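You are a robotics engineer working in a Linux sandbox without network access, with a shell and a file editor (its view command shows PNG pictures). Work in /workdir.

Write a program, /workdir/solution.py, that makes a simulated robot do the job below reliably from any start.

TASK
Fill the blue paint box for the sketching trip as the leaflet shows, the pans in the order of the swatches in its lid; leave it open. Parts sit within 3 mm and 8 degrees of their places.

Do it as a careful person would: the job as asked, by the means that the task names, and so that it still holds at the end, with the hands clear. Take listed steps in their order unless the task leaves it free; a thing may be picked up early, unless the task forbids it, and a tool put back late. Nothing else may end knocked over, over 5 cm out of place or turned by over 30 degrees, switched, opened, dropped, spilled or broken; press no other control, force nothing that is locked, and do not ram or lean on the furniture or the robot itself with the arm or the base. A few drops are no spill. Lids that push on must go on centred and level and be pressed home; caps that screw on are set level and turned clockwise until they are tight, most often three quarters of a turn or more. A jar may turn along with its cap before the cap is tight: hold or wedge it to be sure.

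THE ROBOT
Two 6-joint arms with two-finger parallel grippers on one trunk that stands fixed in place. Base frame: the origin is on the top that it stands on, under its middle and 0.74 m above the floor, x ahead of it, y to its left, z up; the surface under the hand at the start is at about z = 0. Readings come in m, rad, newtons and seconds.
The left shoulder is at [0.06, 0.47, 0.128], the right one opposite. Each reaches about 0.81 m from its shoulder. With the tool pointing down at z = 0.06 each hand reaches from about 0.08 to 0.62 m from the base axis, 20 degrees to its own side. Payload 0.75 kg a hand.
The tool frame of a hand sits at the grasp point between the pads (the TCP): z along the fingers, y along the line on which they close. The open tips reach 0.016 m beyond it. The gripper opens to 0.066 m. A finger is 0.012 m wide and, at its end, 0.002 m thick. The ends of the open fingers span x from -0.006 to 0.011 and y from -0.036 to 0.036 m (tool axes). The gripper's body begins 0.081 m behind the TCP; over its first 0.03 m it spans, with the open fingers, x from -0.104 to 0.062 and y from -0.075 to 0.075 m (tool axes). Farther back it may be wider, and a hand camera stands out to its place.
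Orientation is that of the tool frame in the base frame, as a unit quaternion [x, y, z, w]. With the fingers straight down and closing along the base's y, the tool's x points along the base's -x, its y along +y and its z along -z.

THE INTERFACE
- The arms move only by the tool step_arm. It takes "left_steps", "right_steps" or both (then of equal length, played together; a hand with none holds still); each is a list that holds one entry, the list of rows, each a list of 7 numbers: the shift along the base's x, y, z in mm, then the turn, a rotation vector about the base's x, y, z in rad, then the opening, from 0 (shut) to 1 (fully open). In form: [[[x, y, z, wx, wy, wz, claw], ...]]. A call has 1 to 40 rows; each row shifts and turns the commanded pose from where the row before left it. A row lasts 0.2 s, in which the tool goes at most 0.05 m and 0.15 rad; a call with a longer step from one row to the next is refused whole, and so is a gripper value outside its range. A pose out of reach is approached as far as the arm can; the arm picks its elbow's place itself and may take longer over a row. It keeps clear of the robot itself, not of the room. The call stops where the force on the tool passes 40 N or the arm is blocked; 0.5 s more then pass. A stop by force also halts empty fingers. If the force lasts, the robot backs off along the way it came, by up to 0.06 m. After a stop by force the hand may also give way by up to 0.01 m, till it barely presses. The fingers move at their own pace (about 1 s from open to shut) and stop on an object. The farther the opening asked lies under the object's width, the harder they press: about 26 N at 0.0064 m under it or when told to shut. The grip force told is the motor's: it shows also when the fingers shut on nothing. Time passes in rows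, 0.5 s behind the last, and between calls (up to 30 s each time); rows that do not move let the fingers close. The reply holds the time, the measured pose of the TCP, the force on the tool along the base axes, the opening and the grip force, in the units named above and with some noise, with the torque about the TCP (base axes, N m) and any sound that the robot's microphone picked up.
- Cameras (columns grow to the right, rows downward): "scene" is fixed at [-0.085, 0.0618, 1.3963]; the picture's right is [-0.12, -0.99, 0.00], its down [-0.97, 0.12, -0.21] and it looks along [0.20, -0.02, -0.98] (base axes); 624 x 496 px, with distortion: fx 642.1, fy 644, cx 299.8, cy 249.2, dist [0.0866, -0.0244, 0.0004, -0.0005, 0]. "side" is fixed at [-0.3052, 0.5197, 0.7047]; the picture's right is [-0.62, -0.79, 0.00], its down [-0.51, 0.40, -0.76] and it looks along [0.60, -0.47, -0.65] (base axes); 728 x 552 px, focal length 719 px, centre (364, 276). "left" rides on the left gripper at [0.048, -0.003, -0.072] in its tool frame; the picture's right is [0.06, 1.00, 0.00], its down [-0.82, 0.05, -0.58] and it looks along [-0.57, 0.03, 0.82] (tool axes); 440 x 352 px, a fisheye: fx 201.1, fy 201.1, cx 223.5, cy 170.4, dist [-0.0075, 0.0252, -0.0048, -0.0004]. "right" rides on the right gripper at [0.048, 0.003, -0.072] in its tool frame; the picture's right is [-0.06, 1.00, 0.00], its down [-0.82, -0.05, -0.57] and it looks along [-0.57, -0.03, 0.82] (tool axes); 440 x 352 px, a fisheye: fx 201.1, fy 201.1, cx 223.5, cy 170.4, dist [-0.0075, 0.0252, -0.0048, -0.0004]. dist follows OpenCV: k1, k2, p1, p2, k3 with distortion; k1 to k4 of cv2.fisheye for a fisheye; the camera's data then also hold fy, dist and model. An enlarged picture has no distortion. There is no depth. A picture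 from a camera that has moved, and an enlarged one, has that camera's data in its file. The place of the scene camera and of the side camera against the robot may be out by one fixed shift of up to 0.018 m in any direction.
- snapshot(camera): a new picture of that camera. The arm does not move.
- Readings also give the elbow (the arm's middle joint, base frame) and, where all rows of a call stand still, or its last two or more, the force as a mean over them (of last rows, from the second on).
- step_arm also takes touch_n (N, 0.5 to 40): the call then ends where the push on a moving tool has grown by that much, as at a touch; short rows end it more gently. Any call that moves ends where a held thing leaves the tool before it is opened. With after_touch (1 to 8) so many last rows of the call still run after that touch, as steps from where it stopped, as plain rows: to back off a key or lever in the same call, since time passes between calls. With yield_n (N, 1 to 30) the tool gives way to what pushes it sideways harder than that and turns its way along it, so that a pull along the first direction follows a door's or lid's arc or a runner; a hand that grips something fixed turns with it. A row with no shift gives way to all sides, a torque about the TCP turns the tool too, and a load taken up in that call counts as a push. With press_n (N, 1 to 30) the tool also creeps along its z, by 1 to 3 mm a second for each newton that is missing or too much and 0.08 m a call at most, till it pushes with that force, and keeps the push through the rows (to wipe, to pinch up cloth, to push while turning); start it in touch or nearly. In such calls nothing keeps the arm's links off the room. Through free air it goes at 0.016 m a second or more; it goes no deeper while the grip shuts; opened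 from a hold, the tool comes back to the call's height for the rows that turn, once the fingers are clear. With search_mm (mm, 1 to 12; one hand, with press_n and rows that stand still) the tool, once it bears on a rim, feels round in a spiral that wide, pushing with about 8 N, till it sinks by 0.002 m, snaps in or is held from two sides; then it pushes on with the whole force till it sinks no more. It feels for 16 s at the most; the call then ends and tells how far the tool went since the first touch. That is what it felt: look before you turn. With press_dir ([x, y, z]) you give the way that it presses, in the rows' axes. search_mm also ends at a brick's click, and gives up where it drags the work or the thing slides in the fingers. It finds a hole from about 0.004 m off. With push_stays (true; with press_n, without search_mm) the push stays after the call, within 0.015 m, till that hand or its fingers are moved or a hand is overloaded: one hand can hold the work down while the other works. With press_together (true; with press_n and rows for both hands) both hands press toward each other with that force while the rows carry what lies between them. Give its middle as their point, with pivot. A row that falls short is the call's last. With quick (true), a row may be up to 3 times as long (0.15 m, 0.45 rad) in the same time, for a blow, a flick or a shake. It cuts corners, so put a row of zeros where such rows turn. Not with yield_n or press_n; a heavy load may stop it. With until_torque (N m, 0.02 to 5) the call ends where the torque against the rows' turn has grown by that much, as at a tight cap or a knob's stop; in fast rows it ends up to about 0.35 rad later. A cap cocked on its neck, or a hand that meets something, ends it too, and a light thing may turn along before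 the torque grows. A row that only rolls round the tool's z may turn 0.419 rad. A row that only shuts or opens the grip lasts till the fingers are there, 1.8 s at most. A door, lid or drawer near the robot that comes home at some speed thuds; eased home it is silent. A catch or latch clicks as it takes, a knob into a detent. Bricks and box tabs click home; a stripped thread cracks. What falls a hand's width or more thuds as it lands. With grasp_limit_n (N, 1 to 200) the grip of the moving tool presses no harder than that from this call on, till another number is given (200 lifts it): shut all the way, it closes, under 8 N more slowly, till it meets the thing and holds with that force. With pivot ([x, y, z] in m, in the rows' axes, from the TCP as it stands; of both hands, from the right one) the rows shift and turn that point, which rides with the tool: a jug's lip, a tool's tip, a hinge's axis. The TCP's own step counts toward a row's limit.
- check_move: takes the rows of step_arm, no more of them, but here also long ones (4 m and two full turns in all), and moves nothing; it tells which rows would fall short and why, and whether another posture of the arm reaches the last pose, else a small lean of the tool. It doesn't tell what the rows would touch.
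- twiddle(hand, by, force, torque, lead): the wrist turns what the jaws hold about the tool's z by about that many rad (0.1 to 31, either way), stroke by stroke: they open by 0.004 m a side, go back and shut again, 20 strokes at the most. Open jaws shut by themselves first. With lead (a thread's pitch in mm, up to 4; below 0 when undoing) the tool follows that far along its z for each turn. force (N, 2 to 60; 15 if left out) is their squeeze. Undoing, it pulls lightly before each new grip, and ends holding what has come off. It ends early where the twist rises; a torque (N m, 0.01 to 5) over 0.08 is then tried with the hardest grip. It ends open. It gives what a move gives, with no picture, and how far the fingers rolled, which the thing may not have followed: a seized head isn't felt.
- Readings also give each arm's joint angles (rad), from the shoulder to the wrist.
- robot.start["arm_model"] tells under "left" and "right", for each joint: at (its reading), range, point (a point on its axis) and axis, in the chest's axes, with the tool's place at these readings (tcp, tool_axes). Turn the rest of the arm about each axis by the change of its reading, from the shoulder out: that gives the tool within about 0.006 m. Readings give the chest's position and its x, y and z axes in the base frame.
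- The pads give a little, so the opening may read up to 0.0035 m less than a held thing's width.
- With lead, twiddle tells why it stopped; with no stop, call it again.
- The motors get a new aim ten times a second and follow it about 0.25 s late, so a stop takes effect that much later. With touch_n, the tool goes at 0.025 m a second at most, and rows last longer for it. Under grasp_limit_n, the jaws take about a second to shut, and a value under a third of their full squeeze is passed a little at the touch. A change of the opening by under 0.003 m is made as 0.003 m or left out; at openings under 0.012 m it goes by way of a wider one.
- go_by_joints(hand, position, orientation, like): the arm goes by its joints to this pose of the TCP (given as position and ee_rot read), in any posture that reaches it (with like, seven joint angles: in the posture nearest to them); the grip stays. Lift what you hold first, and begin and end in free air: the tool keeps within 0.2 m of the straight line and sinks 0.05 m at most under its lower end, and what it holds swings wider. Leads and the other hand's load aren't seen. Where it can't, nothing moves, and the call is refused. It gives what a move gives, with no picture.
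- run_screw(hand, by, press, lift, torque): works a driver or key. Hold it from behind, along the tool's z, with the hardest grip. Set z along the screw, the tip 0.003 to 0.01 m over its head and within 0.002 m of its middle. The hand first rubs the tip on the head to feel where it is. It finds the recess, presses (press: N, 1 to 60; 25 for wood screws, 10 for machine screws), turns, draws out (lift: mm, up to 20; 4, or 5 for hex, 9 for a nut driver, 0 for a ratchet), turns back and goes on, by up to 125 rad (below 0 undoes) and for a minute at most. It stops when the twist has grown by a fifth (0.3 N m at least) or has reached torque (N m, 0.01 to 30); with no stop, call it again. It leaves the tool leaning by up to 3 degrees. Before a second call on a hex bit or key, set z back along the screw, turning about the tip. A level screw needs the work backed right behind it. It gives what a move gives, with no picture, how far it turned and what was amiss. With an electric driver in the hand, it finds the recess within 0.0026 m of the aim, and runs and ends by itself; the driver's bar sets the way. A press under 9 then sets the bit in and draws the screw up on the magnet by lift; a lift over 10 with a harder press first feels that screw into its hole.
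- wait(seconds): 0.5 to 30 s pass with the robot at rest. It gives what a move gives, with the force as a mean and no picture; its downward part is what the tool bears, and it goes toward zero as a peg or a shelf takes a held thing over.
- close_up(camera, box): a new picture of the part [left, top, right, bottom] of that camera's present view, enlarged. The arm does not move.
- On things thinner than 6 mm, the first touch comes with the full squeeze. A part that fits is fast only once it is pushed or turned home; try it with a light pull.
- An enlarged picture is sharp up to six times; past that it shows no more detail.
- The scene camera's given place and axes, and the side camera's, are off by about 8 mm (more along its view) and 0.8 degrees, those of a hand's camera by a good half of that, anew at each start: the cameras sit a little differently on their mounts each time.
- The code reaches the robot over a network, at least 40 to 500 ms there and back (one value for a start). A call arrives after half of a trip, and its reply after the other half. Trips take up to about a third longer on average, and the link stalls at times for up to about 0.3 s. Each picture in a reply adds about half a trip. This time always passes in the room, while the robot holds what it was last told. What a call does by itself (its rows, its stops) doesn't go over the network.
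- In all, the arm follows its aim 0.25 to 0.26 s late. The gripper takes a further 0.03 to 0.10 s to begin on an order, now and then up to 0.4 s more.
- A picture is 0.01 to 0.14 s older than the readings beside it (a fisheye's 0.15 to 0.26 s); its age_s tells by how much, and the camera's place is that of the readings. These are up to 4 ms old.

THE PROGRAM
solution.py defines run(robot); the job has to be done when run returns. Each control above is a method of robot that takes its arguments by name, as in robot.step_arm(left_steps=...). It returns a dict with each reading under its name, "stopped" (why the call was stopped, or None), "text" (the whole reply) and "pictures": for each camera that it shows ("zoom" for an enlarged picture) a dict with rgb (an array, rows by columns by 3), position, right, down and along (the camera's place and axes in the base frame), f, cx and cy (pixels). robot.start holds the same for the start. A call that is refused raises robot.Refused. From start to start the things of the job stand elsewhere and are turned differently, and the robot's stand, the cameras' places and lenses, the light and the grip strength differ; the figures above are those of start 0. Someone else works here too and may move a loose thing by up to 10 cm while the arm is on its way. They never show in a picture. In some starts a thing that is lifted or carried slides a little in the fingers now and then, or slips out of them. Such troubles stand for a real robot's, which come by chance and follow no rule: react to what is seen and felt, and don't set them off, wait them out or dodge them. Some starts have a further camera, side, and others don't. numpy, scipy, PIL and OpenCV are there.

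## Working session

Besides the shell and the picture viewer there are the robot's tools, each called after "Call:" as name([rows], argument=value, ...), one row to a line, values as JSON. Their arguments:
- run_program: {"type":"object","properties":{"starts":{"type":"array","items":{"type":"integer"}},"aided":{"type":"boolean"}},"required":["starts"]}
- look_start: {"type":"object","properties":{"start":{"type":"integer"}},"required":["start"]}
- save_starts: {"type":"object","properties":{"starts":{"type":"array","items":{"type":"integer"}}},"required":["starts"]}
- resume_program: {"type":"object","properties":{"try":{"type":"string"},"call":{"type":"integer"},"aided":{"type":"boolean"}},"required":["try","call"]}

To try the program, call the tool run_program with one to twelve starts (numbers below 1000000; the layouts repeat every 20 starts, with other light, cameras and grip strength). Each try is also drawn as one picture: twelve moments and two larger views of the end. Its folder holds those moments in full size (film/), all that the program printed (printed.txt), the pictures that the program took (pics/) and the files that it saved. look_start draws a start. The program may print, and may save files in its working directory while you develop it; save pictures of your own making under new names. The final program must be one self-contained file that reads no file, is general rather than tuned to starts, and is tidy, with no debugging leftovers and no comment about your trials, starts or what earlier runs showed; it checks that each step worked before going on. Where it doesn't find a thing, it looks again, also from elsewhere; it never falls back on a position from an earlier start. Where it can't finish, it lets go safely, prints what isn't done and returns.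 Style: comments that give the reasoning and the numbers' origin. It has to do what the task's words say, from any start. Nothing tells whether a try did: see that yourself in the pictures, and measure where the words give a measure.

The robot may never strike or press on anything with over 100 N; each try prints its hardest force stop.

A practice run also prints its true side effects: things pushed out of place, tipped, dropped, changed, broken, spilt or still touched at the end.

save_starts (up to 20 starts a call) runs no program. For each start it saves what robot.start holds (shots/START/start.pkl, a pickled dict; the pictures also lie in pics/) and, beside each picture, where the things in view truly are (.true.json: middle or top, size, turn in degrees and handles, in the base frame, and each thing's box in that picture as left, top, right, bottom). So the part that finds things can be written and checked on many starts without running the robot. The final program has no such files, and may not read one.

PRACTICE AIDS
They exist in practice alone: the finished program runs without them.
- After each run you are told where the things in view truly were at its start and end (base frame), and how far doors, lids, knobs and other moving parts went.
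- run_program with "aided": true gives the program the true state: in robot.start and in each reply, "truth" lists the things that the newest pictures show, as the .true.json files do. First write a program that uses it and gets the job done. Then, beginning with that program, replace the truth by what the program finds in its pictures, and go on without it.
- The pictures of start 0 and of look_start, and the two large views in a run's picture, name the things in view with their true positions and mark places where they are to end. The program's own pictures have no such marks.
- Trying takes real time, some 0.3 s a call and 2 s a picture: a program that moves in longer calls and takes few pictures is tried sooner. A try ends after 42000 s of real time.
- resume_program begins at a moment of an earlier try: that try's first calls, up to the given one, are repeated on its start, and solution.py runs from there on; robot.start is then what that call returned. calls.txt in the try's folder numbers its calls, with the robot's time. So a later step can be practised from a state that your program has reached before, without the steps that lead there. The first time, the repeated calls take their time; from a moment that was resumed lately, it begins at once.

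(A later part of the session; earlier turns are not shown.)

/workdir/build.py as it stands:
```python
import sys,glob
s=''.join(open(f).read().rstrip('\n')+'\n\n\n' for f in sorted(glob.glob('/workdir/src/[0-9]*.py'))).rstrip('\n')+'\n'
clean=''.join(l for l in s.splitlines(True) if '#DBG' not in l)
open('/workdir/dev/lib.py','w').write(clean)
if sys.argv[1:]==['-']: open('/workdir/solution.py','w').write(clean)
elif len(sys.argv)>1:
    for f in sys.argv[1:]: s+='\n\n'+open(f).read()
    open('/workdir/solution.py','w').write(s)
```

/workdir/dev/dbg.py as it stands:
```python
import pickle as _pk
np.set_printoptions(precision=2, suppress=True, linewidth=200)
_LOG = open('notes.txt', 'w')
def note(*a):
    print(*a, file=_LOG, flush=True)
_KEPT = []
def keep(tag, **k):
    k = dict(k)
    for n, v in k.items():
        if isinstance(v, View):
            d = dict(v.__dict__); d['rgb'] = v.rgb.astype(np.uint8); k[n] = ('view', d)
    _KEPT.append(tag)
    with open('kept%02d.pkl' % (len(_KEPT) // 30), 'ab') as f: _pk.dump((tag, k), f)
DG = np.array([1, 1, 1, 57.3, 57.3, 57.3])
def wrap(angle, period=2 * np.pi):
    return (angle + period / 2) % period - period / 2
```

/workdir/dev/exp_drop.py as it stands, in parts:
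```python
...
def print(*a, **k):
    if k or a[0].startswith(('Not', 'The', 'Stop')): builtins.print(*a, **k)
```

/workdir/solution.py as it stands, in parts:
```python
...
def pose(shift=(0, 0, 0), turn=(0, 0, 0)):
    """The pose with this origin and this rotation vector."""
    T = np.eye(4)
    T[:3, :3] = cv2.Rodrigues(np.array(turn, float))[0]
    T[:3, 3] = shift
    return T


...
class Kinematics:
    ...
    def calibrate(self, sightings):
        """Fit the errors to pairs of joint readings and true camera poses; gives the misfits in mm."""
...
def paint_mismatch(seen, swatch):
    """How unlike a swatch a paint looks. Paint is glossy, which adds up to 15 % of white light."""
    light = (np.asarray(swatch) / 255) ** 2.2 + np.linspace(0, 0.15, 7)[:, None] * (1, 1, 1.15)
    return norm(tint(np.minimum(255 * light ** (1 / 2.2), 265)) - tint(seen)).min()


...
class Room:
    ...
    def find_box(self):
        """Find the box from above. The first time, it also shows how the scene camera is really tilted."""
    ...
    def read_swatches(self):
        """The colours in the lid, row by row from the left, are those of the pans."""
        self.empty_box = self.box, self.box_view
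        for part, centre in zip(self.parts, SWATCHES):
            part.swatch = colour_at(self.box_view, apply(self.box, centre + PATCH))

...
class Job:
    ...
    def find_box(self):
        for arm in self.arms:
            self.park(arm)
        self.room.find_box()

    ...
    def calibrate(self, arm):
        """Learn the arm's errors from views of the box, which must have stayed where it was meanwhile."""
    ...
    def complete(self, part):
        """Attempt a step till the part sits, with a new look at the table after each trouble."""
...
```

Call:
run_program(starts=[209,210,211,212,213,214,215,216,217,218,219,220])

```text
start 209: the program ran to its end; ended at 957 s after 600 calls; force stops 0; side effects: none; picture: runs/037_start209/film.png
truly, at the start (base frame, m): blue paint box middle [0.31, -0.04, 0.008], turned -90.0 degrees; large yellow paint pan middle [0.32, 0.141, 0.006], turned 61.0 degrees; large orange paint pan middle [0.165, 0.013, 0.006], turned 158.0 degrees; large red paint pan middle [0.568, 0.246, 0.006], turned -63.0 degrees; large pink paint pan middle [0.326, 0.424, 0.006], turned -56.0 degrees; large purple paint pan middle [0.436, 0.151, 0.006], turned 77.0 degrees; large blue paint pan middle [0.497, 0.163, 0.006], turned -128.0 degrees; large teal paint pan middle [0.093, 0.103, 0.006], turned 104.0 degrees; large green paint pan middle [0.312, 0.345, 0.006], turned 136.0 degrees; large beige paint pan middle [0.302, 0.209, 0.006], turned -104.0 degrees; large brown paint pan middle [0.254, 0.175, 0.006], turned -15.0 degrees; large grey paint pan middle [0.159, 0.1, 0.006], turned 132.0 degrees; large black paint pan middle [0.294, 0.282, 0.006], turned 74.0 degrees; little water cup middle [0.113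, -0.27, 0.011], turned 76.0 degrees; little water cup middle [0.146, -0.203, 0.011], turned 106.0 degrees; blotting block middle [0.368, -0.358, 0.01], turned 13.0 degrees
truly, at the end (base frame, m): blue paint box middle [0.31, -0.038, 0.008], turned -90.0 degrees; large yellow paint pan middle [0.36, 0.052, 0.018], turned -90.0 degrees; large orange paint pan middle [0.36, 0.028, 0.018], turned -90.0 degrees; large red paint pan middle [0.36, 0.004, 0.018], turned -90.0 degrees; large pink paint pan middle [0.36, -0.02, 0.018], turned -90.0 degrees; large purple paint pan middle [0.36, -0.044, 0.018], turned 90.0 degrees; large blue paint pan middle [0.36, -0.068, 0.018], turned 90.0 degrees; large teal paint pan middle [0.312, 0.052, 0.018], turned -90.0 degrees; large green paint pan middle [0.312, 0.028, 0.018], turned -90.0 degrees; large beige paint pan middle [0.312, 0.004, 0.018], turned 90.0 degrees; large brown paint pan middle [0.312, -0.02, 0.018], turned 90.0 degrees; large grey paint pan middle [0.311, -0.044, 0.018], turned 90.0 degrees; large black paint pan middle [0.312, -0.068, 0.018], turned -90.0 degrees; little water cup middle [0.358, -0.118, 0.017], turned -15.0 degrees; little water cup middle [0.313, -0.119, 0.017], turned 75.0 degrees; blotting block middle [0.262, -0.092, 0.018], turned -90.0 degrees
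The paint box is filled.

start 210: the program ran to its end; ended at 1549 s after 777 calls; force stops 0; side effects: none; picture: runs/037_start210/film.png
truly, at the start (base frame, m): blue paint box middle [0.312, -0.056, 0.008], turned -91.0 degrees; large yellow paint pan middle [0.304, 0.175, 0.006], turned -159.0 degrees; large orange paint pan middle [0.203, 0.382, 0.006], turned 59.0 degrees; large red paint pan middle [0.408, 0.214, 0.006], turned 75.0 degrees; large pink paint pan middle [0.141, -0.077, 0.006], turned 24.0 degrees; large purple paint pan middle [0.165, 0.044, 0.006], turned -125.0 degrees; large blue paint pan middle [0.412, 0.158, 0.006], turned 110.0 degrees; large teal paint pan middle [0.227, 0.095, 0.006], turned -110.0 degrees; large green paint pan middle [0.303, 0.228, 0.006], turned -133.0 degrees; large beige paint pan middle [0.234, 0.21, 0.006], turned 70.0 degrees; large brown paint pan middle [0.356, 0.319, 0.006], turned -113.0 degrees; large grey paint pan middle [0.267, 0.324, 0.006], turned -162.0 degrees; large black paint pan middle [0.145, 0.215, 0.006], turned -94.0 degrees; little water cup middle [0.275, -0.426, 0.011], turned -108.0 degrees; little water cup middle [0.185, -0.143, 0.011], turned 91.0 degrees; blotting block middle [0.402, -0.229, 0.01], turned 133.0 degrees
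truly, at the end (base frame, m): blue paint box middle [0.314, -0.054, 0.008], turned -92.0 degrees; large yellow paint pan middle [0.304, 0.175, 0.006], turned -159.0 degrees; large orange paint pan middle [0.366, 0.01, 0.018], turned -92.0 degrees; large red paint pan middle [0.365, -0.014, 0.018], turned 88.0 degrees; large pink paint pan middle [0.364, -0.038, 0.018], turned -91.0 degrees; large purple paint pan middle [0.363, -0.062, 0.018], turned 89.0 degrees; large blue paint pan middle [0.363, -0.086, 0.018], turned -92.0 degrees; large teal paint pan middle [0.319, 0.035, 0.018], turned 88.0 degrees; large green paint pan middle [0.318, 0.012, 0.018], turned 88.0 degrees; large beige paint pan middle [0.317, -0.012, 0.018], turned -92.0 degrees; large brown paint pan middle [0.317, -0.037, 0.018], turned -92.0 degrees; large grey paint pan middle [0.316, -0.06, 0.018], turned -92.0 degrees; large black paint pan middle [0.315, -0.084, 0.018], turned 88.0 degrees; little water cup middle [0.359, -0.136, 0.017], turned 161.0 degrees; little water cup middle [0.316, -0.135, 0.017], turned 60.0 degrees; blotting block middle [0.265, -0.107, 0.018], turned -92.0 degrees
Not in place: paint pan 1

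start 211: the program ran to its end; ended at 928 s after 621 calls; force stops 0; side effects: none; picture: runs/037_start211/film.png
truly, at the start (base frame, m): blue paint box middle [0.31, 0.06, 0.008], turned -90.0 degrees; large yellow paint pan middle [0.253, 0.333, 0.006], turned 174.0 degrees; large orange paint pan middle [0.333, 0.248, 0.006], turned 103.0 degrees; large red paint pan middle [0.475, 0.259, 0.006], turned -93.0 degrees; large pink paint pan middle [0.25, 0.283, 0.006], turned -49.0 degrees; large purple paint pan middle [0.181, 0.156, 0.006], turned 65.0 degrees; large blue paint pan middle [0.333, 0.375, 0.006], turned -27.0 degrees; large teal paint pan middle [0.128, 0.202, 0.006], turned 111.0 degrees; large green paint pan middle [0.468, 0.38, 0.006], turned -25.0 degrees; large beige paint pan middle [0.249, 0.215, 0.006], turned 179.0 degrees; large brown paint pan middle [0.473, 0.187, 0.006], turned 159.0 degrees; large grey paint pan middle [0.4, 0.249, 0.006], turned 81.0 degrees; large black paint pan middle [0.426, 0.206, 0.006], turned -7.0 degrees; little water cup middle [0.506, -0.221, 0.011], turned 91.0 degrees; little water cup middle [0.251, -0.272, 0.011], turned 5.0 degrees; blotting block middle [0.227, -0.096, 0.01], turned 98.0 degrees
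truly, at the end (base frame, m): blue paint box middle [0.307, 0.066, 0.008], turned -88.0 degrees; large yellow paint pan middle [0.355, 0.156, 0.018], turned -88.0 degrees; large orange paint pan middle [0.355, 0.132, 0.018], turned -89.0 degrees; large red paint pan middle [0.356, 0.109, 0.018], turned 92.0 degrees; large pink paint pan middle [0.357, 0.085, 0.018], turned 92.0 degrees; large purple paint pan middle [0.357, 0.061, 0.018], turned -89.0 degrees; large blue paint pan middle [0.358, 0.037, 0.018], turned 91.0 degrees; large teal paint pan middle [0.307, 0.156, 0.018], turned -89.0 degrees; large green paint pan middle [0.307, 0.132, 0.018], turned 91.0 degrees; large beige paint pan middle [0.308, 0.108, 0.018], turned 92.0 degrees; large brown paint pan middle [0.308, 0.084, 0.018], turned -88.0 degrees; large grey paint pan middle [0.309, 0.06, 0.018], turned -89.0 degrees; large black paint pan middle [0.309, 0.036, 0.018], turned 92.0 degrees; little water cup middle [0.358, -0.013, 0.017], turned 3.0 degrees; little water cup middle [0.314, -0.014, 0.017], turned -23.0 degrees; blotting block middle [0.261, 0.011, 0.018], turned -88.0 degrees
blotting block: it isn't where it was seen
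The paint box is filled.

start 212: the program ran to its end; ended at 986 s after 632 calls; force stops 0; side effects: none; picture: runs/037_start212/film.png
truly, at the start (base frame, m): blue paint box middle [0.31, 0.06, 0.008], turned -90.0 degrees; large yellow paint pan middle [0.183, 0.091, 0.006], turned -149.0 degrees; large orange paint pan middle [0.368, 0.392, 0.006], turned 34.0 degrees; large red paint pan middle [0.222, 0.223, 0.006], turned 73.0 degrees; large pink paint pan middle [0.371, 0.28, 0.006], turned -9.0 degrees; large purple paint pan middle [0.324, 0.316, 0.006], turned -9.0 degrees; large blue paint pan middle [0.234, 0.285, 0.006], turned -166.0 degrees; large teal paint pan middle [0.147, 0.303, 0.006], turned 6.0 degrees; large green paint pan middle [0.313, 0.377, 0.006], turned 167.0 degrees; large beige paint pan middle [0.189, 0.031, 0.006], turned 16.0 degrees; large brown paint pan middle [0.184, 0.395, 0.006], turned -122.0 degrees; large grey paint pan middle [0.449, 0.431, 0.006], turned 59.0 degrees; large black paint pan middle [0.418, 0.205, 0.006], turned -68.0 degrees; little water cup middle [0.174, -0.221, 0.011], turned -42.0 degrees; little water cup middle [0.349, -0.264, 0.011], turned 94.0 degrees; blotting block middle [0.449, -0.144, 0.01], turned 57.0 degrees
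truly, at the end (base frame, m): blue paint box middle [0.308, 0.065, 0.008], turned -88.0 degrees; large yellow paint pan middle [0.355, 0.156, 0.018], turned 91.0 degrees; large orange paint pan middle [0.355, 0.132, 0.018], turned -88.0 degrees; large red paint pan middle [0.356, 0.108, 0.018], turned -89.0 degrees; large pink paint pan middle [0.357, 0.084, 0.018], turned 91.0 degrees; large purple paint pan middle [0.358, 0.06, 0.018], turned 91.0 degrees; large blue paint pan middle [0.358, 0.036, 0.018], turned 92.0 degrees; large teal paint pan middle [0.307, 0.154, 0.018], turned -89.0 degrees; large green paint pan middle [0.308, 0.131, 0.018], turned -88.0 degrees; large beige paint pan middle [0.308, 0.107, 0.018], turned -88.0 degrees; large brown paint pan middle [0.309, 0.083, 0.018], turned 92.0 degrees; large grey paint pan middle [0.31, 0.059, 0.018], turned -89.0 degrees; large black paint pan middle [0.311, 0.035, 0.018], turned 92.0 degrees; little water cup middle [0.313, -0.016, 0.017], turned -72.0 degrees; little water cup middle [0.358, -0.014, 0.017], turned 6.0 degrees; blotting block middle [0.262, 0.01, 0.018], turned -88.0 degrees
paint pan 2: it isn't where it was seen
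The paint box is filled.

start 213: the program ran to its end; ended at 1179 s after 652 calls; force stops 0; side effects: none; picture: runs/037_start213/film.png
truly, at the start (base frame, m): blue paint box middle [0.183, -0.033, 0.008], turned -103.0 degrees; large yellow paint pan middle [0.139, 0.27, 0.006], turned -106.0 degrees; large orange paint pan middle [0.172, 0.153, 0.006], turned -130.0 degrees; large red paint pan middle [0.359, 0.095, 0.006], turned 140.0 degrees; large pink paint pan middle [0.314, 0.277, 0.006], turned 20.0 degrees; large purple paint pan middle [0.361, 0.366, 0.006], turned 66.0 degrees; large blue paint pan middle [0.061, 0.304, 0.006], turned 158.0 degrees; large teal paint pan middle [0.106, 0.173, 0.006], turned 164.0 degrees; large green paint pan middle [0.276, 0.38, 0.006], turned -41.0 degrees; large beige paint pan middle [0.258, 0.249, 0.006], turned 99.0 degrees; large brown paint pan middle [0.042, 0.248, 0.006], turned -69.0 degrees; large grey paint pan middle [0.366, 0.175, 0.006], turned -101.0 degrees; large black paint pan middle [0.246, 0.135, 0.006], turned 7.0 degrees; little water cup middle [0.027, -0.21, 0.011], turned -7.0 degrees; little water cup middle [0.009, -0.285, 0.011], turned 127.0 degrees; blotting block middle [0.264, -0.356, 0.01], turned 110.0 degrees
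truly, at the end (base frame, m): blue paint box middle [0.183, -0.033, 0.008], turned -102.0 degrees; large yellow paint pan middle [0.25, 0.045, 0.018], turned 78.0 degrees; large orange paint pan middle [0.246, 0.021, 0.018], turned 78.0 degrees; large red paint pan middle [0.241, -0.003, 0.018], turned 78.0 degrees; large pink paint pan middle [0.236, -0.026, 0.018], turned -102.0 degrees; large purple paint pan middle [0.231, -0.049, 0.018], turned -102.0 degrees; large blue paint pan middle [0.226, -0.073, 0.018], turned -102.0 degrees; large teal paint pan middle [0.204, 0.054, 0.018], turned -102.0 degrees; large green paint pan middle [0.199, 0.031, 0.018], turned 78.0 degrees; large beige paint pan middle [0.194, 0.007, 0.018], turned -102.0 degrees; large brown paint pan middle [0.189, -0.016, 0.018], turned 78.0 degrees; large grey paint pan middle [0.184, -0.039, 0.018], turned 78.0 degrees; large black paint pan middle [0.179, -0.063, 0.018], turned -102.0 degrees; little water cup middle [0.17, -0.113, 0.017], turned -86.0 degrees; little water cup middle [0.213, -0.122, 0.017], turned 25.0 degrees; blotting block middle [0.125, -0.077, 0.018], turned 78.0 degrees
paint pan 3: it isn't where it was seen
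water cup 2: the right arm was stopped: stopped in row 7 (right hand): the held thing left the tool; the commanded pose is now the measured one
The paint box is filled.

start 214: the program ran to its end; ended at 1481 s after 775 calls; force stops 0; side effects: none; picture: runs/037_start214/film.png
truly, at the start (base frame, m): blue paint box middle [0.213, -0.006, 0.008], turned -88.0 degrees; large yellow paint pan middle [0.194, 0.384, 0.006], turned 51.0 degrees; large orange paint pan middle [0.084, 0.01, 0.006], turned -12.0 degrees; large red paint pan middle [0.34, 0.123, 0.006], turned -99.0 degrees; large pink paint pan middle [0.37, 0.195, 0.006], turned 34.0 degrees; large purple paint pan middle [0.199, 0.236, 0.006], turned -12.0 degrees; large blue paint pan middle [0.221, 0.155, 0.006], turned 153.0 degrees; large teal paint pan middle [0.072, 0.092, 0.006], turned -122.0 degrees; large green paint pan middle [0.323, 0.255, 0.006], turned -175.0 degrees; large beige paint pan middle [0.319, 0.206, 0.006], turned -121.0 degrees; large brown paint pan middle [0.064, 0.274, 0.006], turned -1.0 degrees; large grey paint pan middle [0.401, 0.382, 0.006], turned 151.0 degrees; large black paint pan middle [0.164, 0.313, 0.006], turned 157.0 degrees; little water cup middle [-0.03, -0.2, 0.011], turned -71.0 degrees; little water cup middle [0.346, -0.238, 0.011], turned -71.0 degrees; blotting block middle [-0.016, -0.106, 0.01], turned 43.0 degrees
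truly, at the end (base frame, m): blue paint box middle [0.212, -0.005, 0.008], turned -88.0 degrees; large yellow paint pan middle [0.258, 0.087, 0.018], turned -88.0 degrees; large orange paint pan middle [0.259, 0.063, 0.018], turned -88.0 degrees; large red paint pan middle [0.26, 0.039, 0.018], turned 92.0 degrees; large pink paint pan middle [0.261, 0.015, 0.018], turned -88.0 degrees; large purple paint pan middle [0.262, -0.009, 0.018], turned 92.0 degrees; large blue paint pan middle [0.263, -0.033, 0.018], turned -88.0 degrees; large teal paint pan middle [0.211, 0.085, 0.018], turned 92.0 degrees; large green paint pan middle [0.211, 0.061, 0.018], turned 92.0 degrees; large beige paint pan middle [0.212, 0.037, 0.018], turned 92.0 degrees; large brown paint pan middle [0.213, 0.013, 0.018], turned 92.0 degrees; large grey paint pan middle [0.214, -0.011, 0.018], turned 92.0 degrees; large black paint pan middle [0.215, -0.034, 0.018], turned 92.0 degrees; little water cup middle [0.218, -0.084, 0.017], turned -100.0 degrees; little water cup middle [0.263, -0.082, 0.017], turned -161.0 degrees; blotting block middle [0.165, -0.06, 0.018], turned -88.0 degrees
paint pan 8: it isn't where it was seen
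water cup 2: it can't be found
The paint box is filled.

start 215: the program ran to its end; ended at 1048 s after 596 calls; force stops 0; side effects: none; picture: runs/037_start215/film.png
truly, at the start (base frame, m): blue paint box middle [0.211, -0.021, 0.008], turned -87.0 degrees; large yellow paint pan middle [0.425, 0.274, 0.006], turned 97.0 degrees; large orange paint pan middle [0.187, 0.15, 0.006], turned -58.0 degrees; large red paint pan middle [0.369, 0.381, 0.006], turned -69.0 degrees; large pink paint pan middle [0.149, 0.285, 0.006], turned -34.0 degrees; large purple paint pan middle [0.11, 0.172, 0.006], turned 6.0 degrees; large blue paint pan middle [0.32, 0.329, 0.006], turned -128.0 degrees; large teal paint pan middle [-0.029, 0.19, 0.006], turned 169.0 degrees; large green paint pan middle [0.161, 0.353, 0.006], turned 13.0 degrees; large beige paint pan middle [0.09, 0.027, 0.006], turned -74.0 degrees; large brown paint pan middle [0.4, 0.139, 0.006], turned -10.0 degrees; large grey paint pan middle [0.357, 0.212, 0.006], turned 77.0 degrees; large black paint pan middle [0.313, 0.15, 0.006], turned 168.0 degrees; little water cup middle [0.358, -0.199, 0.011], turned -171.0 degrees; little water cup middle [0.064, -0.11, 0.011], turned 131.0 degrees; blotting block middle [0.137, -0.281, 0.01], turned 2.0 degrees
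truly, at the end (base frame, m): blue paint box middle [0.211, -0.02, 0.008], turned -87.0 degrees; large yellow paint pan middle [0.256, 0.073, 0.018], turned -87.0 degrees; large orange paint pan middle [0.258, 0.049, 0.018], turned 93.0 degrees; large red paint pan middle [0.259, 0.025, 0.018], turned 93.0 degrees; large pink paint pan middle [0.26, 0.001, 0.018], turned -87.0 degrees; large purple paint pan middle [0.261, -0.023, 0.018], turned -87.0 degrees; large blue paint pan middle [0.263, -0.047, 0.018], turned -87.0 degrees; large teal paint pan middle [0.208, 0.071, 0.018], turned -87.0 degrees; large green paint pan middle [0.21, 0.046, 0.018], turned -87.0 degrees; large beige paint pan middle [0.21, 0.022, 0.018], turned -87.0 degrees; large brown paint pan middle [0.212, -0.001, 0.018], turned 93.0 degrees; large grey paint pan middle [0.213, -0.025, 0.018], turned -87.0 degrees; large black paint pan middle [0.215, -0.05, 0.018], turned -87.0 degrees; little water cup middle [0.264, -0.097, 0.017], turned 103.0 degrees; little water cup middle [0.22, -0.099, 0.017], turned 45.0 degrees; blotting block middle [0.166, -0.076, 0.018], turned 93.0 degrees
The paint box is filled.

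start 216: the program ran to its end; ended at 1070 s after 603 calls; force stops 0; side effects: none; picture: runs/037_start216/film.png
truly, at the start (base frame, m): blue paint box middle [0.288, -0.041, 0.008], turned -95.0 degrees; large yellow paint pan middle [0.356, 0.25, 0.006], turned -8.0 degrees; large orange paint pan middle [0.283, 0.367, 0.006], turned -177.0 degrees; large red paint pan middle [0.404, 0.385, 0.006], turned 12.0 degrees; large pink paint pan middle [0.38, 0.123, 0.006], turned -15.0 degrees; large purple paint pan middle [0.252, 0.219, 0.006], turned 112.0 degrees; large blue paint pan middle [0.212, 0.38, 0.006], turned 115.0 degrees; large teal paint pan middle [0.335, 0.158, 0.006], turned 91.0 degrees; large green paint pan middle [0.231, 0.128, 0.006], turned -42.0 degrees; large beige paint pan middle [0.451, 0.248, 0.006], turned 138.0 degrees; large brown paint pan middle [0.12, 0.317, 0.006], turned -95.0 degrees; large grey paint pan middle [0.281, 0.271, 0.006], turned 30.0 degrees; large black paint pan middle [0.431, 0.187, 0.006], turned 124.0 degrees; little water cup middle [0.479, -0.366, 0.011], turned 162.0 degrees; little water cup middle [0.224, -0.392, 0.011], turned 60.0 degrees; blotting block middle [0.403, -0.214, 0.01], turned 68.0 degrees
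truly, at the end (base frame, m): blue paint box middle [0.287, -0.04, 0.008], turned -94.0 degrees; large yellow paint pan middle [0.343, 0.046, 0.018], turned 85.0 degrees; large orange paint pan middle [0.342, 0.022, 0.018], turned 86.0 degrees; large red paint pan middle [0.34, -0.002, 0.018], turned -95.0 degrees; large pink paint pan middle [0.338, -0.025, 0.018], turned -94.0 degrees; large purple paint pan middle [0.336, -0.049, 0.018], turned -95.0 degrees; large blue paint pan middle [0.335, -0.074, 0.018], turned -94.0 degrees; large teal paint pan middle [0.295, 0.05, 0.018], turned -94.0 degrees; large green paint pan middle [0.293, 0.026, 0.018], turned 85.0 degrees; large beige paint pan middle [0.292, 0.002, 0.018], turned -94.0 degrees; large brown paint pan middle [0.29, -0.022, 0.018], turned 86.0 degrees; large grey paint pan middle [0.288, -0.046, 0.018], turned 86.0 degrees; large black paint pan middle [0.286, -0.07, 0.018], turned -95.0 degrees; little water cup middle [0.286, -0.121, 0.017], turned 128.0 degrees; little water cup middle [0.329, -0.124, 0.017], turned -35.0 degrees; blotting block middle [0.235, -0.091, 0.018], turned 86.0 degrees
paint pan 8: it isn't where it was seen
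The paint box is filled.

start 217: the program ran to its end; ended at 927 s after 615 calls; force stops 0; side effects: none; picture: runs/037_start217/film.png
truly, at the start (base frame, m): blue paint box middle [0.231, -0.045, 0.008], turned -91.0 degrees; large yellow paint pan middle [0.389, 0.198, 0.006], turned -17.0 degrees; large orange paint pan middle [0.435, 0.337, 0.006], turned 132.0 degrees; large red paint pan middle [0.136, 0.202, 0.006], turned 149.0 degrees; large pink paint pan middle [0.255, 0.23, 0.006], turned -116.0 degrees; large purple paint pan middle [0.289, 0.375, 0.006], turned 92.0 degrees; large blue paint pan middle [0.336, 0.253, 0.006], turned 130.0 degrees; large teal paint pan middle [0.485, 0.293, 0.006], turned 14.0 degrees; large green paint pan middle [0.271, 0.307, 0.006], turned 143.0 degrees; large beige paint pan middle [0.191, 0.106, 0.006], turned 85.0 degrees; large brown paint pan middle [0.444, 0.145, 0.006], turned 2.0 degrees; large grey paint pan middle [0.347, 0.143, 0.006], turned -48.0 degrees; large black paint pan middle [0.338, 0.319, 0.006], turned -52.0 degrees; little water cup middle [0.256, -0.399, 0.011], turned -106.0 degrees; little water cup middle [0.409, -0.395, 0.011], turned 171.0 degrees; blotting block middle [0.454, -0.308, 0.01], turned 149.0 degrees
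truly, at the end (base frame, m): blue paint box middle [0.231, -0.045, 0.008], turned -91.0 degrees; large yellow paint pan middle [0.282, 0.045, 0.018], turned 89.0 degrees; large orange paint pan middle [0.281, 0.021, 0.018], turned -91.0 degrees; large red paint pan middle [0.282, -0.003, 0.018], turned -91.0 degrees; large pink paint pan middle [0.281, -0.027, 0.018], turned 89.0 degrees; large purple paint pan middle [0.281, -0.051, 0.018], turned 89.0 degrees; large blue paint pan middle [0.281, -0.075, 0.018], turned -91.0 degrees; large teal paint pan middle [0.234, 0.045, 0.018], turned -91.0 degrees; large green paint pan middle [0.234, 0.021, 0.018], turned 89.0 degrees; large beige paint pan middle [0.234, -0.003, 0.018], turned -91.0 degrees; large brown paint pan middle [0.233, -0.027, 0.018], turned 89.0 degrees; large grey paint pan middle [0.233, -0.051, 0.018], turned -91.0 degrees; large black paint pan middle [0.233, -0.075, 0.018], turned -91.0 degrees; little water cup middle [0.235, -0.124, 0.017], turned -136.0 degrees; little water cup middle [0.279, -0.125, 0.017], turned 80.0 degrees; blotting block middle [0.183, -0.098, 0.018], turned 90.0 degrees
paint pan 10: it isn't where it was seen
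The paint box is filled.

start 218: the program ran to its end; ended at 859 s after 584 calls; force stops 0; side effects: none; picture: runs/037_start218/film.png
truly, at the start (base frame, m): blue paint box middle [0.309, -0.054, 0.008], turned -93.0 degrees; large yellow paint pan middle [0.27, 0.194, 0.006], turned 115.0 degrees; large orange paint pan middle [0.466, 0.079, 0.006], turned -93.0 degrees; large red paint pan middle [0.324, 0.173, 0.006], turned -73.0 degrees; large pink paint pan middle [0.412, 0.216, 0.006], turned 152.0 degrees; large purple paint pan middle [0.174, -0.033, 0.006], turned 94.0 degrees; large blue paint pan middle [0.484, 0.12, 0.006], turned -117.0 degrees; large teal paint pan middle [0.39, 0.284, 0.006], turned -63.0 degrees; large green paint pan middle [0.289, 0.347, 0.006], turned 163.0 degrees; large beige paint pan middle [0.474, 0.214, 0.006], turned -56.0 degrees; large brown paint pan middle [0.196, 0.124, 0.006], turned 41.0 degrees; large grey paint pan middle [0.128, 0.238, 0.006], turned 19.0 degrees; large black paint pan middle [0.53, 0.253, 0.006], turned -80.0 degrees; little water cup middle [0.516, -0.4, 0.011], turned 63.0 degrees; little water cup middle [0.441, -0.281, 0.011], turned -161.0 degrees; blotting block middle [0.263, -0.403, 0.01], turned -126.0 degrees
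truly, at the end (base frame, m): blue paint box middle [0.309, -0.049, 0.008], turned -93.0 degrees; large yellow paint pan middle [0.364, 0.038, 0.018], turned -93.0 degrees; large orange paint pan middle [0.362, 0.014, 0.018], turned -93.0 degrees; large red paint pan middle [0.361, -0.01, 0.018], turned -93.0 degrees; large pink paint pan middle [0.36, -0.034, 0.018], turned -93.0 degrees; large purple paint pan middle [0.359, -0.058, 0.018], turned -93.0 degrees; large blue paint pan middle [0.358, -0.082, 0.018], turned 87.0 degrees; large teal paint pan middle [0.316, 0.041, 0.018], turned 87.0 degrees; large green paint pan middle [0.315, 0.017, 0.018], turned -93.0 degrees; large beige paint pan middle [0.313, -0.007, 0.018], turned 87.0 degrees; large brown paint pan middle [0.312, -0.031, 0.018], turned 87.0 degrees; large grey paint pan middle [0.311, -0.055, 0.018], turned 87.0 degrees; large black paint pan middle [0.31, -0.079, 0.018], turned -93.0 degrees; little water cup middle [0.31, -0.13, 0.017], turned 30.0 degrees; little water cup middle [0.354, -0.131, 0.017], turned 106.0 degrees; blotting block middle [0.259, -0.101, 0.018], turned 87.0 degrees
The paint box is filled.

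start 219: the program ran to its end; ended at 1012 s after 628 calls; force stops 0; side effects: none; picture: runs/037_start219/film.png
truly, at the start (base frame, m): blue paint box middle [0.26, 0.01, 0.008], turned -90.0 degrees; large yellow paint pan middle [0.141, 0.273, 0.006], turned 79.0 degrees; large orange paint pan middle [0.368, 0.197, 0.006], turned -79.0 degrees; large red paint pan middle [0.068, 0.234, 0.006], turned -165.0 degrees; large pink paint pan middle [0.231, 0.239, 0.006], turned 117.0 degrees; large purple paint pan middle [0.243, 0.305, 0.006], turned -157.0 degrees; large blue paint pan middle [0.426, 0.234, 0.006], turned 73.0 degrees; large teal paint pan middle [0.17, 0.178, 0.006], turned 116.0 degrees; large green paint pan middle [0.135, 0.026, 0.006], turned -24.0 degrees; large beige paint pan middle [0.17, 0.321, 0.006], turned 140.0 degrees; large brown paint pan middle [0.32, 0.197, 0.006], turned -4.0 degrees; large grey paint pan middle [0.376, 0.303, 0.006], turned -161.0 degrees; large black paint pan middle [0.125, 0.134, 0.006], turned 89.0 degrees; little water cup middle [0.389, -0.149, 0.011], turned -176.0 degrees; little water cup middle [0.405, -0.23, 0.011], turned 54.0 degrees; blotting block middle [0.125, -0.114, 0.01], turned -171.0 degrees
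truly, at the end (base frame, m): blue paint box middle [0.259, 0.011, 0.008], turned -90.0 degrees; large yellow paint pan middle [0.309, 0.101, 0.018], turned -90.0 degrees; large orange paint pan middle [0.309, 0.077, 0.018], turned 90.0 degrees; large red paint pan middle [0.309, 0.052, 0.018], turned 90.0 degrees; large pink paint pan middle [0.309, 0.029, 0.018], turned -91.0 degrees; large purple paint pan middle [0.309, 0.005, 0.018], turned 90.0 degrees; large blue paint pan middle [0.31, -0.019, 0.018], turned 90.0 degrees; large teal paint pan middle [0.261, 0.1, 0.018], turned -90.0 degrees; large green paint pan middle [0.261, 0.077, 0.018], turned 90.0 degrees; large beige paint pan middle [0.261, 0.053, 0.018], turned 90.0 degrees; large brown paint pan middle [0.261, 0.029, 0.018], turned 90.0 degrees; large grey paint pan middle [0.261, 0.005, 0.018], turned 90.0 degrees; large black paint pan middle [0.261, -0.019, 0.018], turned 90.0 degrees; little water cup middle [0.307, -0.07, 0.017], turned 94.0 degrees; little water cup middle [0.264, -0.069, 0.017], turned 15.0 degrees; blotting block middle [0.212, -0.044, 0.018], turned -90.0 degrees
water cup 2: it isn't where it was seen
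The paint box is filled.

start 220: the program ran to its end; ended at 1027 s after 585 calls; force stops 0; side effects: none; picture: runs/037_start220/film.png
truly, at the start (base frame, m): blue paint box middle [0.314, -0.035, 0.008], turned -89.0 degrees; large yellow paint pan middle [0.189, 0.063, 0.006], turned 73.0 degrees; large orange paint pan middle [0.147, 0.331, 0.006], turned 47.0 degrees; large red paint pan middle [0.251, 0.278, 0.006], turned 68.0 degrees; large pink paint pan middle [0.085, 0.253, 0.006], turned -174.0 degrees; large purple paint pan middle [0.363, 0.329, 0.006], turned 67.0 degrees; large blue paint pan middle [0.368, 0.249, 0.006], turned -129.0 degrees; large teal paint pan middle [0.278, 0.156, 0.006], turned 118.0 degrees; large green paint pan middle [0.279, 0.221, 0.006], turned 80.0 degrees; large beige paint pan middle [0.058, 0.138, 0.006], turned 64.0 degrees; large brown paint pan middle [0.464, 0.144, 0.006], turned -142.0 degrees; large grey paint pan middle [0.413, 0.291, 0.006], turned -94.0 degrees; large black paint pan middle [0.392, 0.146, 0.006], turned 129.0 degrees; little water cup middle [0.146, -0.07, 0.011], turned 39.0 degrees; little water cup middle [0.43, -0.362, 0.011], turned 175.0 degrees; blotting block middle [0.216, -0.277, 0.01], turned -99.0 degrees
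truly, at the end (base frame, m): blue paint box middle [0.314, -0.034, 0.008], turned -89.0 degrees; large yellow paint pan middle [0.363, 0.056, 0.018], turned -90.0 degrees; large orange paint pan middle [0.363, 0.032, 0.018], turned -89.0 degrees; large red paint pan middle [0.364, 0.008, 0.018], turned -90.0 degrees; large pink paint pan middle [0.363, -0.016, 0.018], turned -90.0 degrees; large purple paint pan middle [0.364, -0.039, 0.018], turned 90.0 degrees; large blue paint pan middle [0.364, -0.064, 0.018], turned -90.0 degrees; large teal paint pan middle [0.315, 0.056, 0.018], turned -90.0 degrees; large green paint pan middle [0.316, 0.031, 0.018], turned -89.0 degrees; large beige paint pan middle [0.316, 0.007, 0.018], turned -89.0 degrees; large brown paint pan middle [0.315, -0.016, 0.018], turned 90.0 degrees; large grey paint pan middle [0.316, -0.04, 0.018], turned -90.0 degrees; large black paint pan middle [0.316, -0.064, 0.018], turned -89.0 degrees; little water cup middle [0.318, -0.115, 0.017], turned 11.0 degrees; little water cup middle [0.362, -0.114, 0.017], turned 86.0 degrees; blotting block middle [0.267, -0.088, 0.018], turned 91.0 degrees
The paint box is filled.
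```

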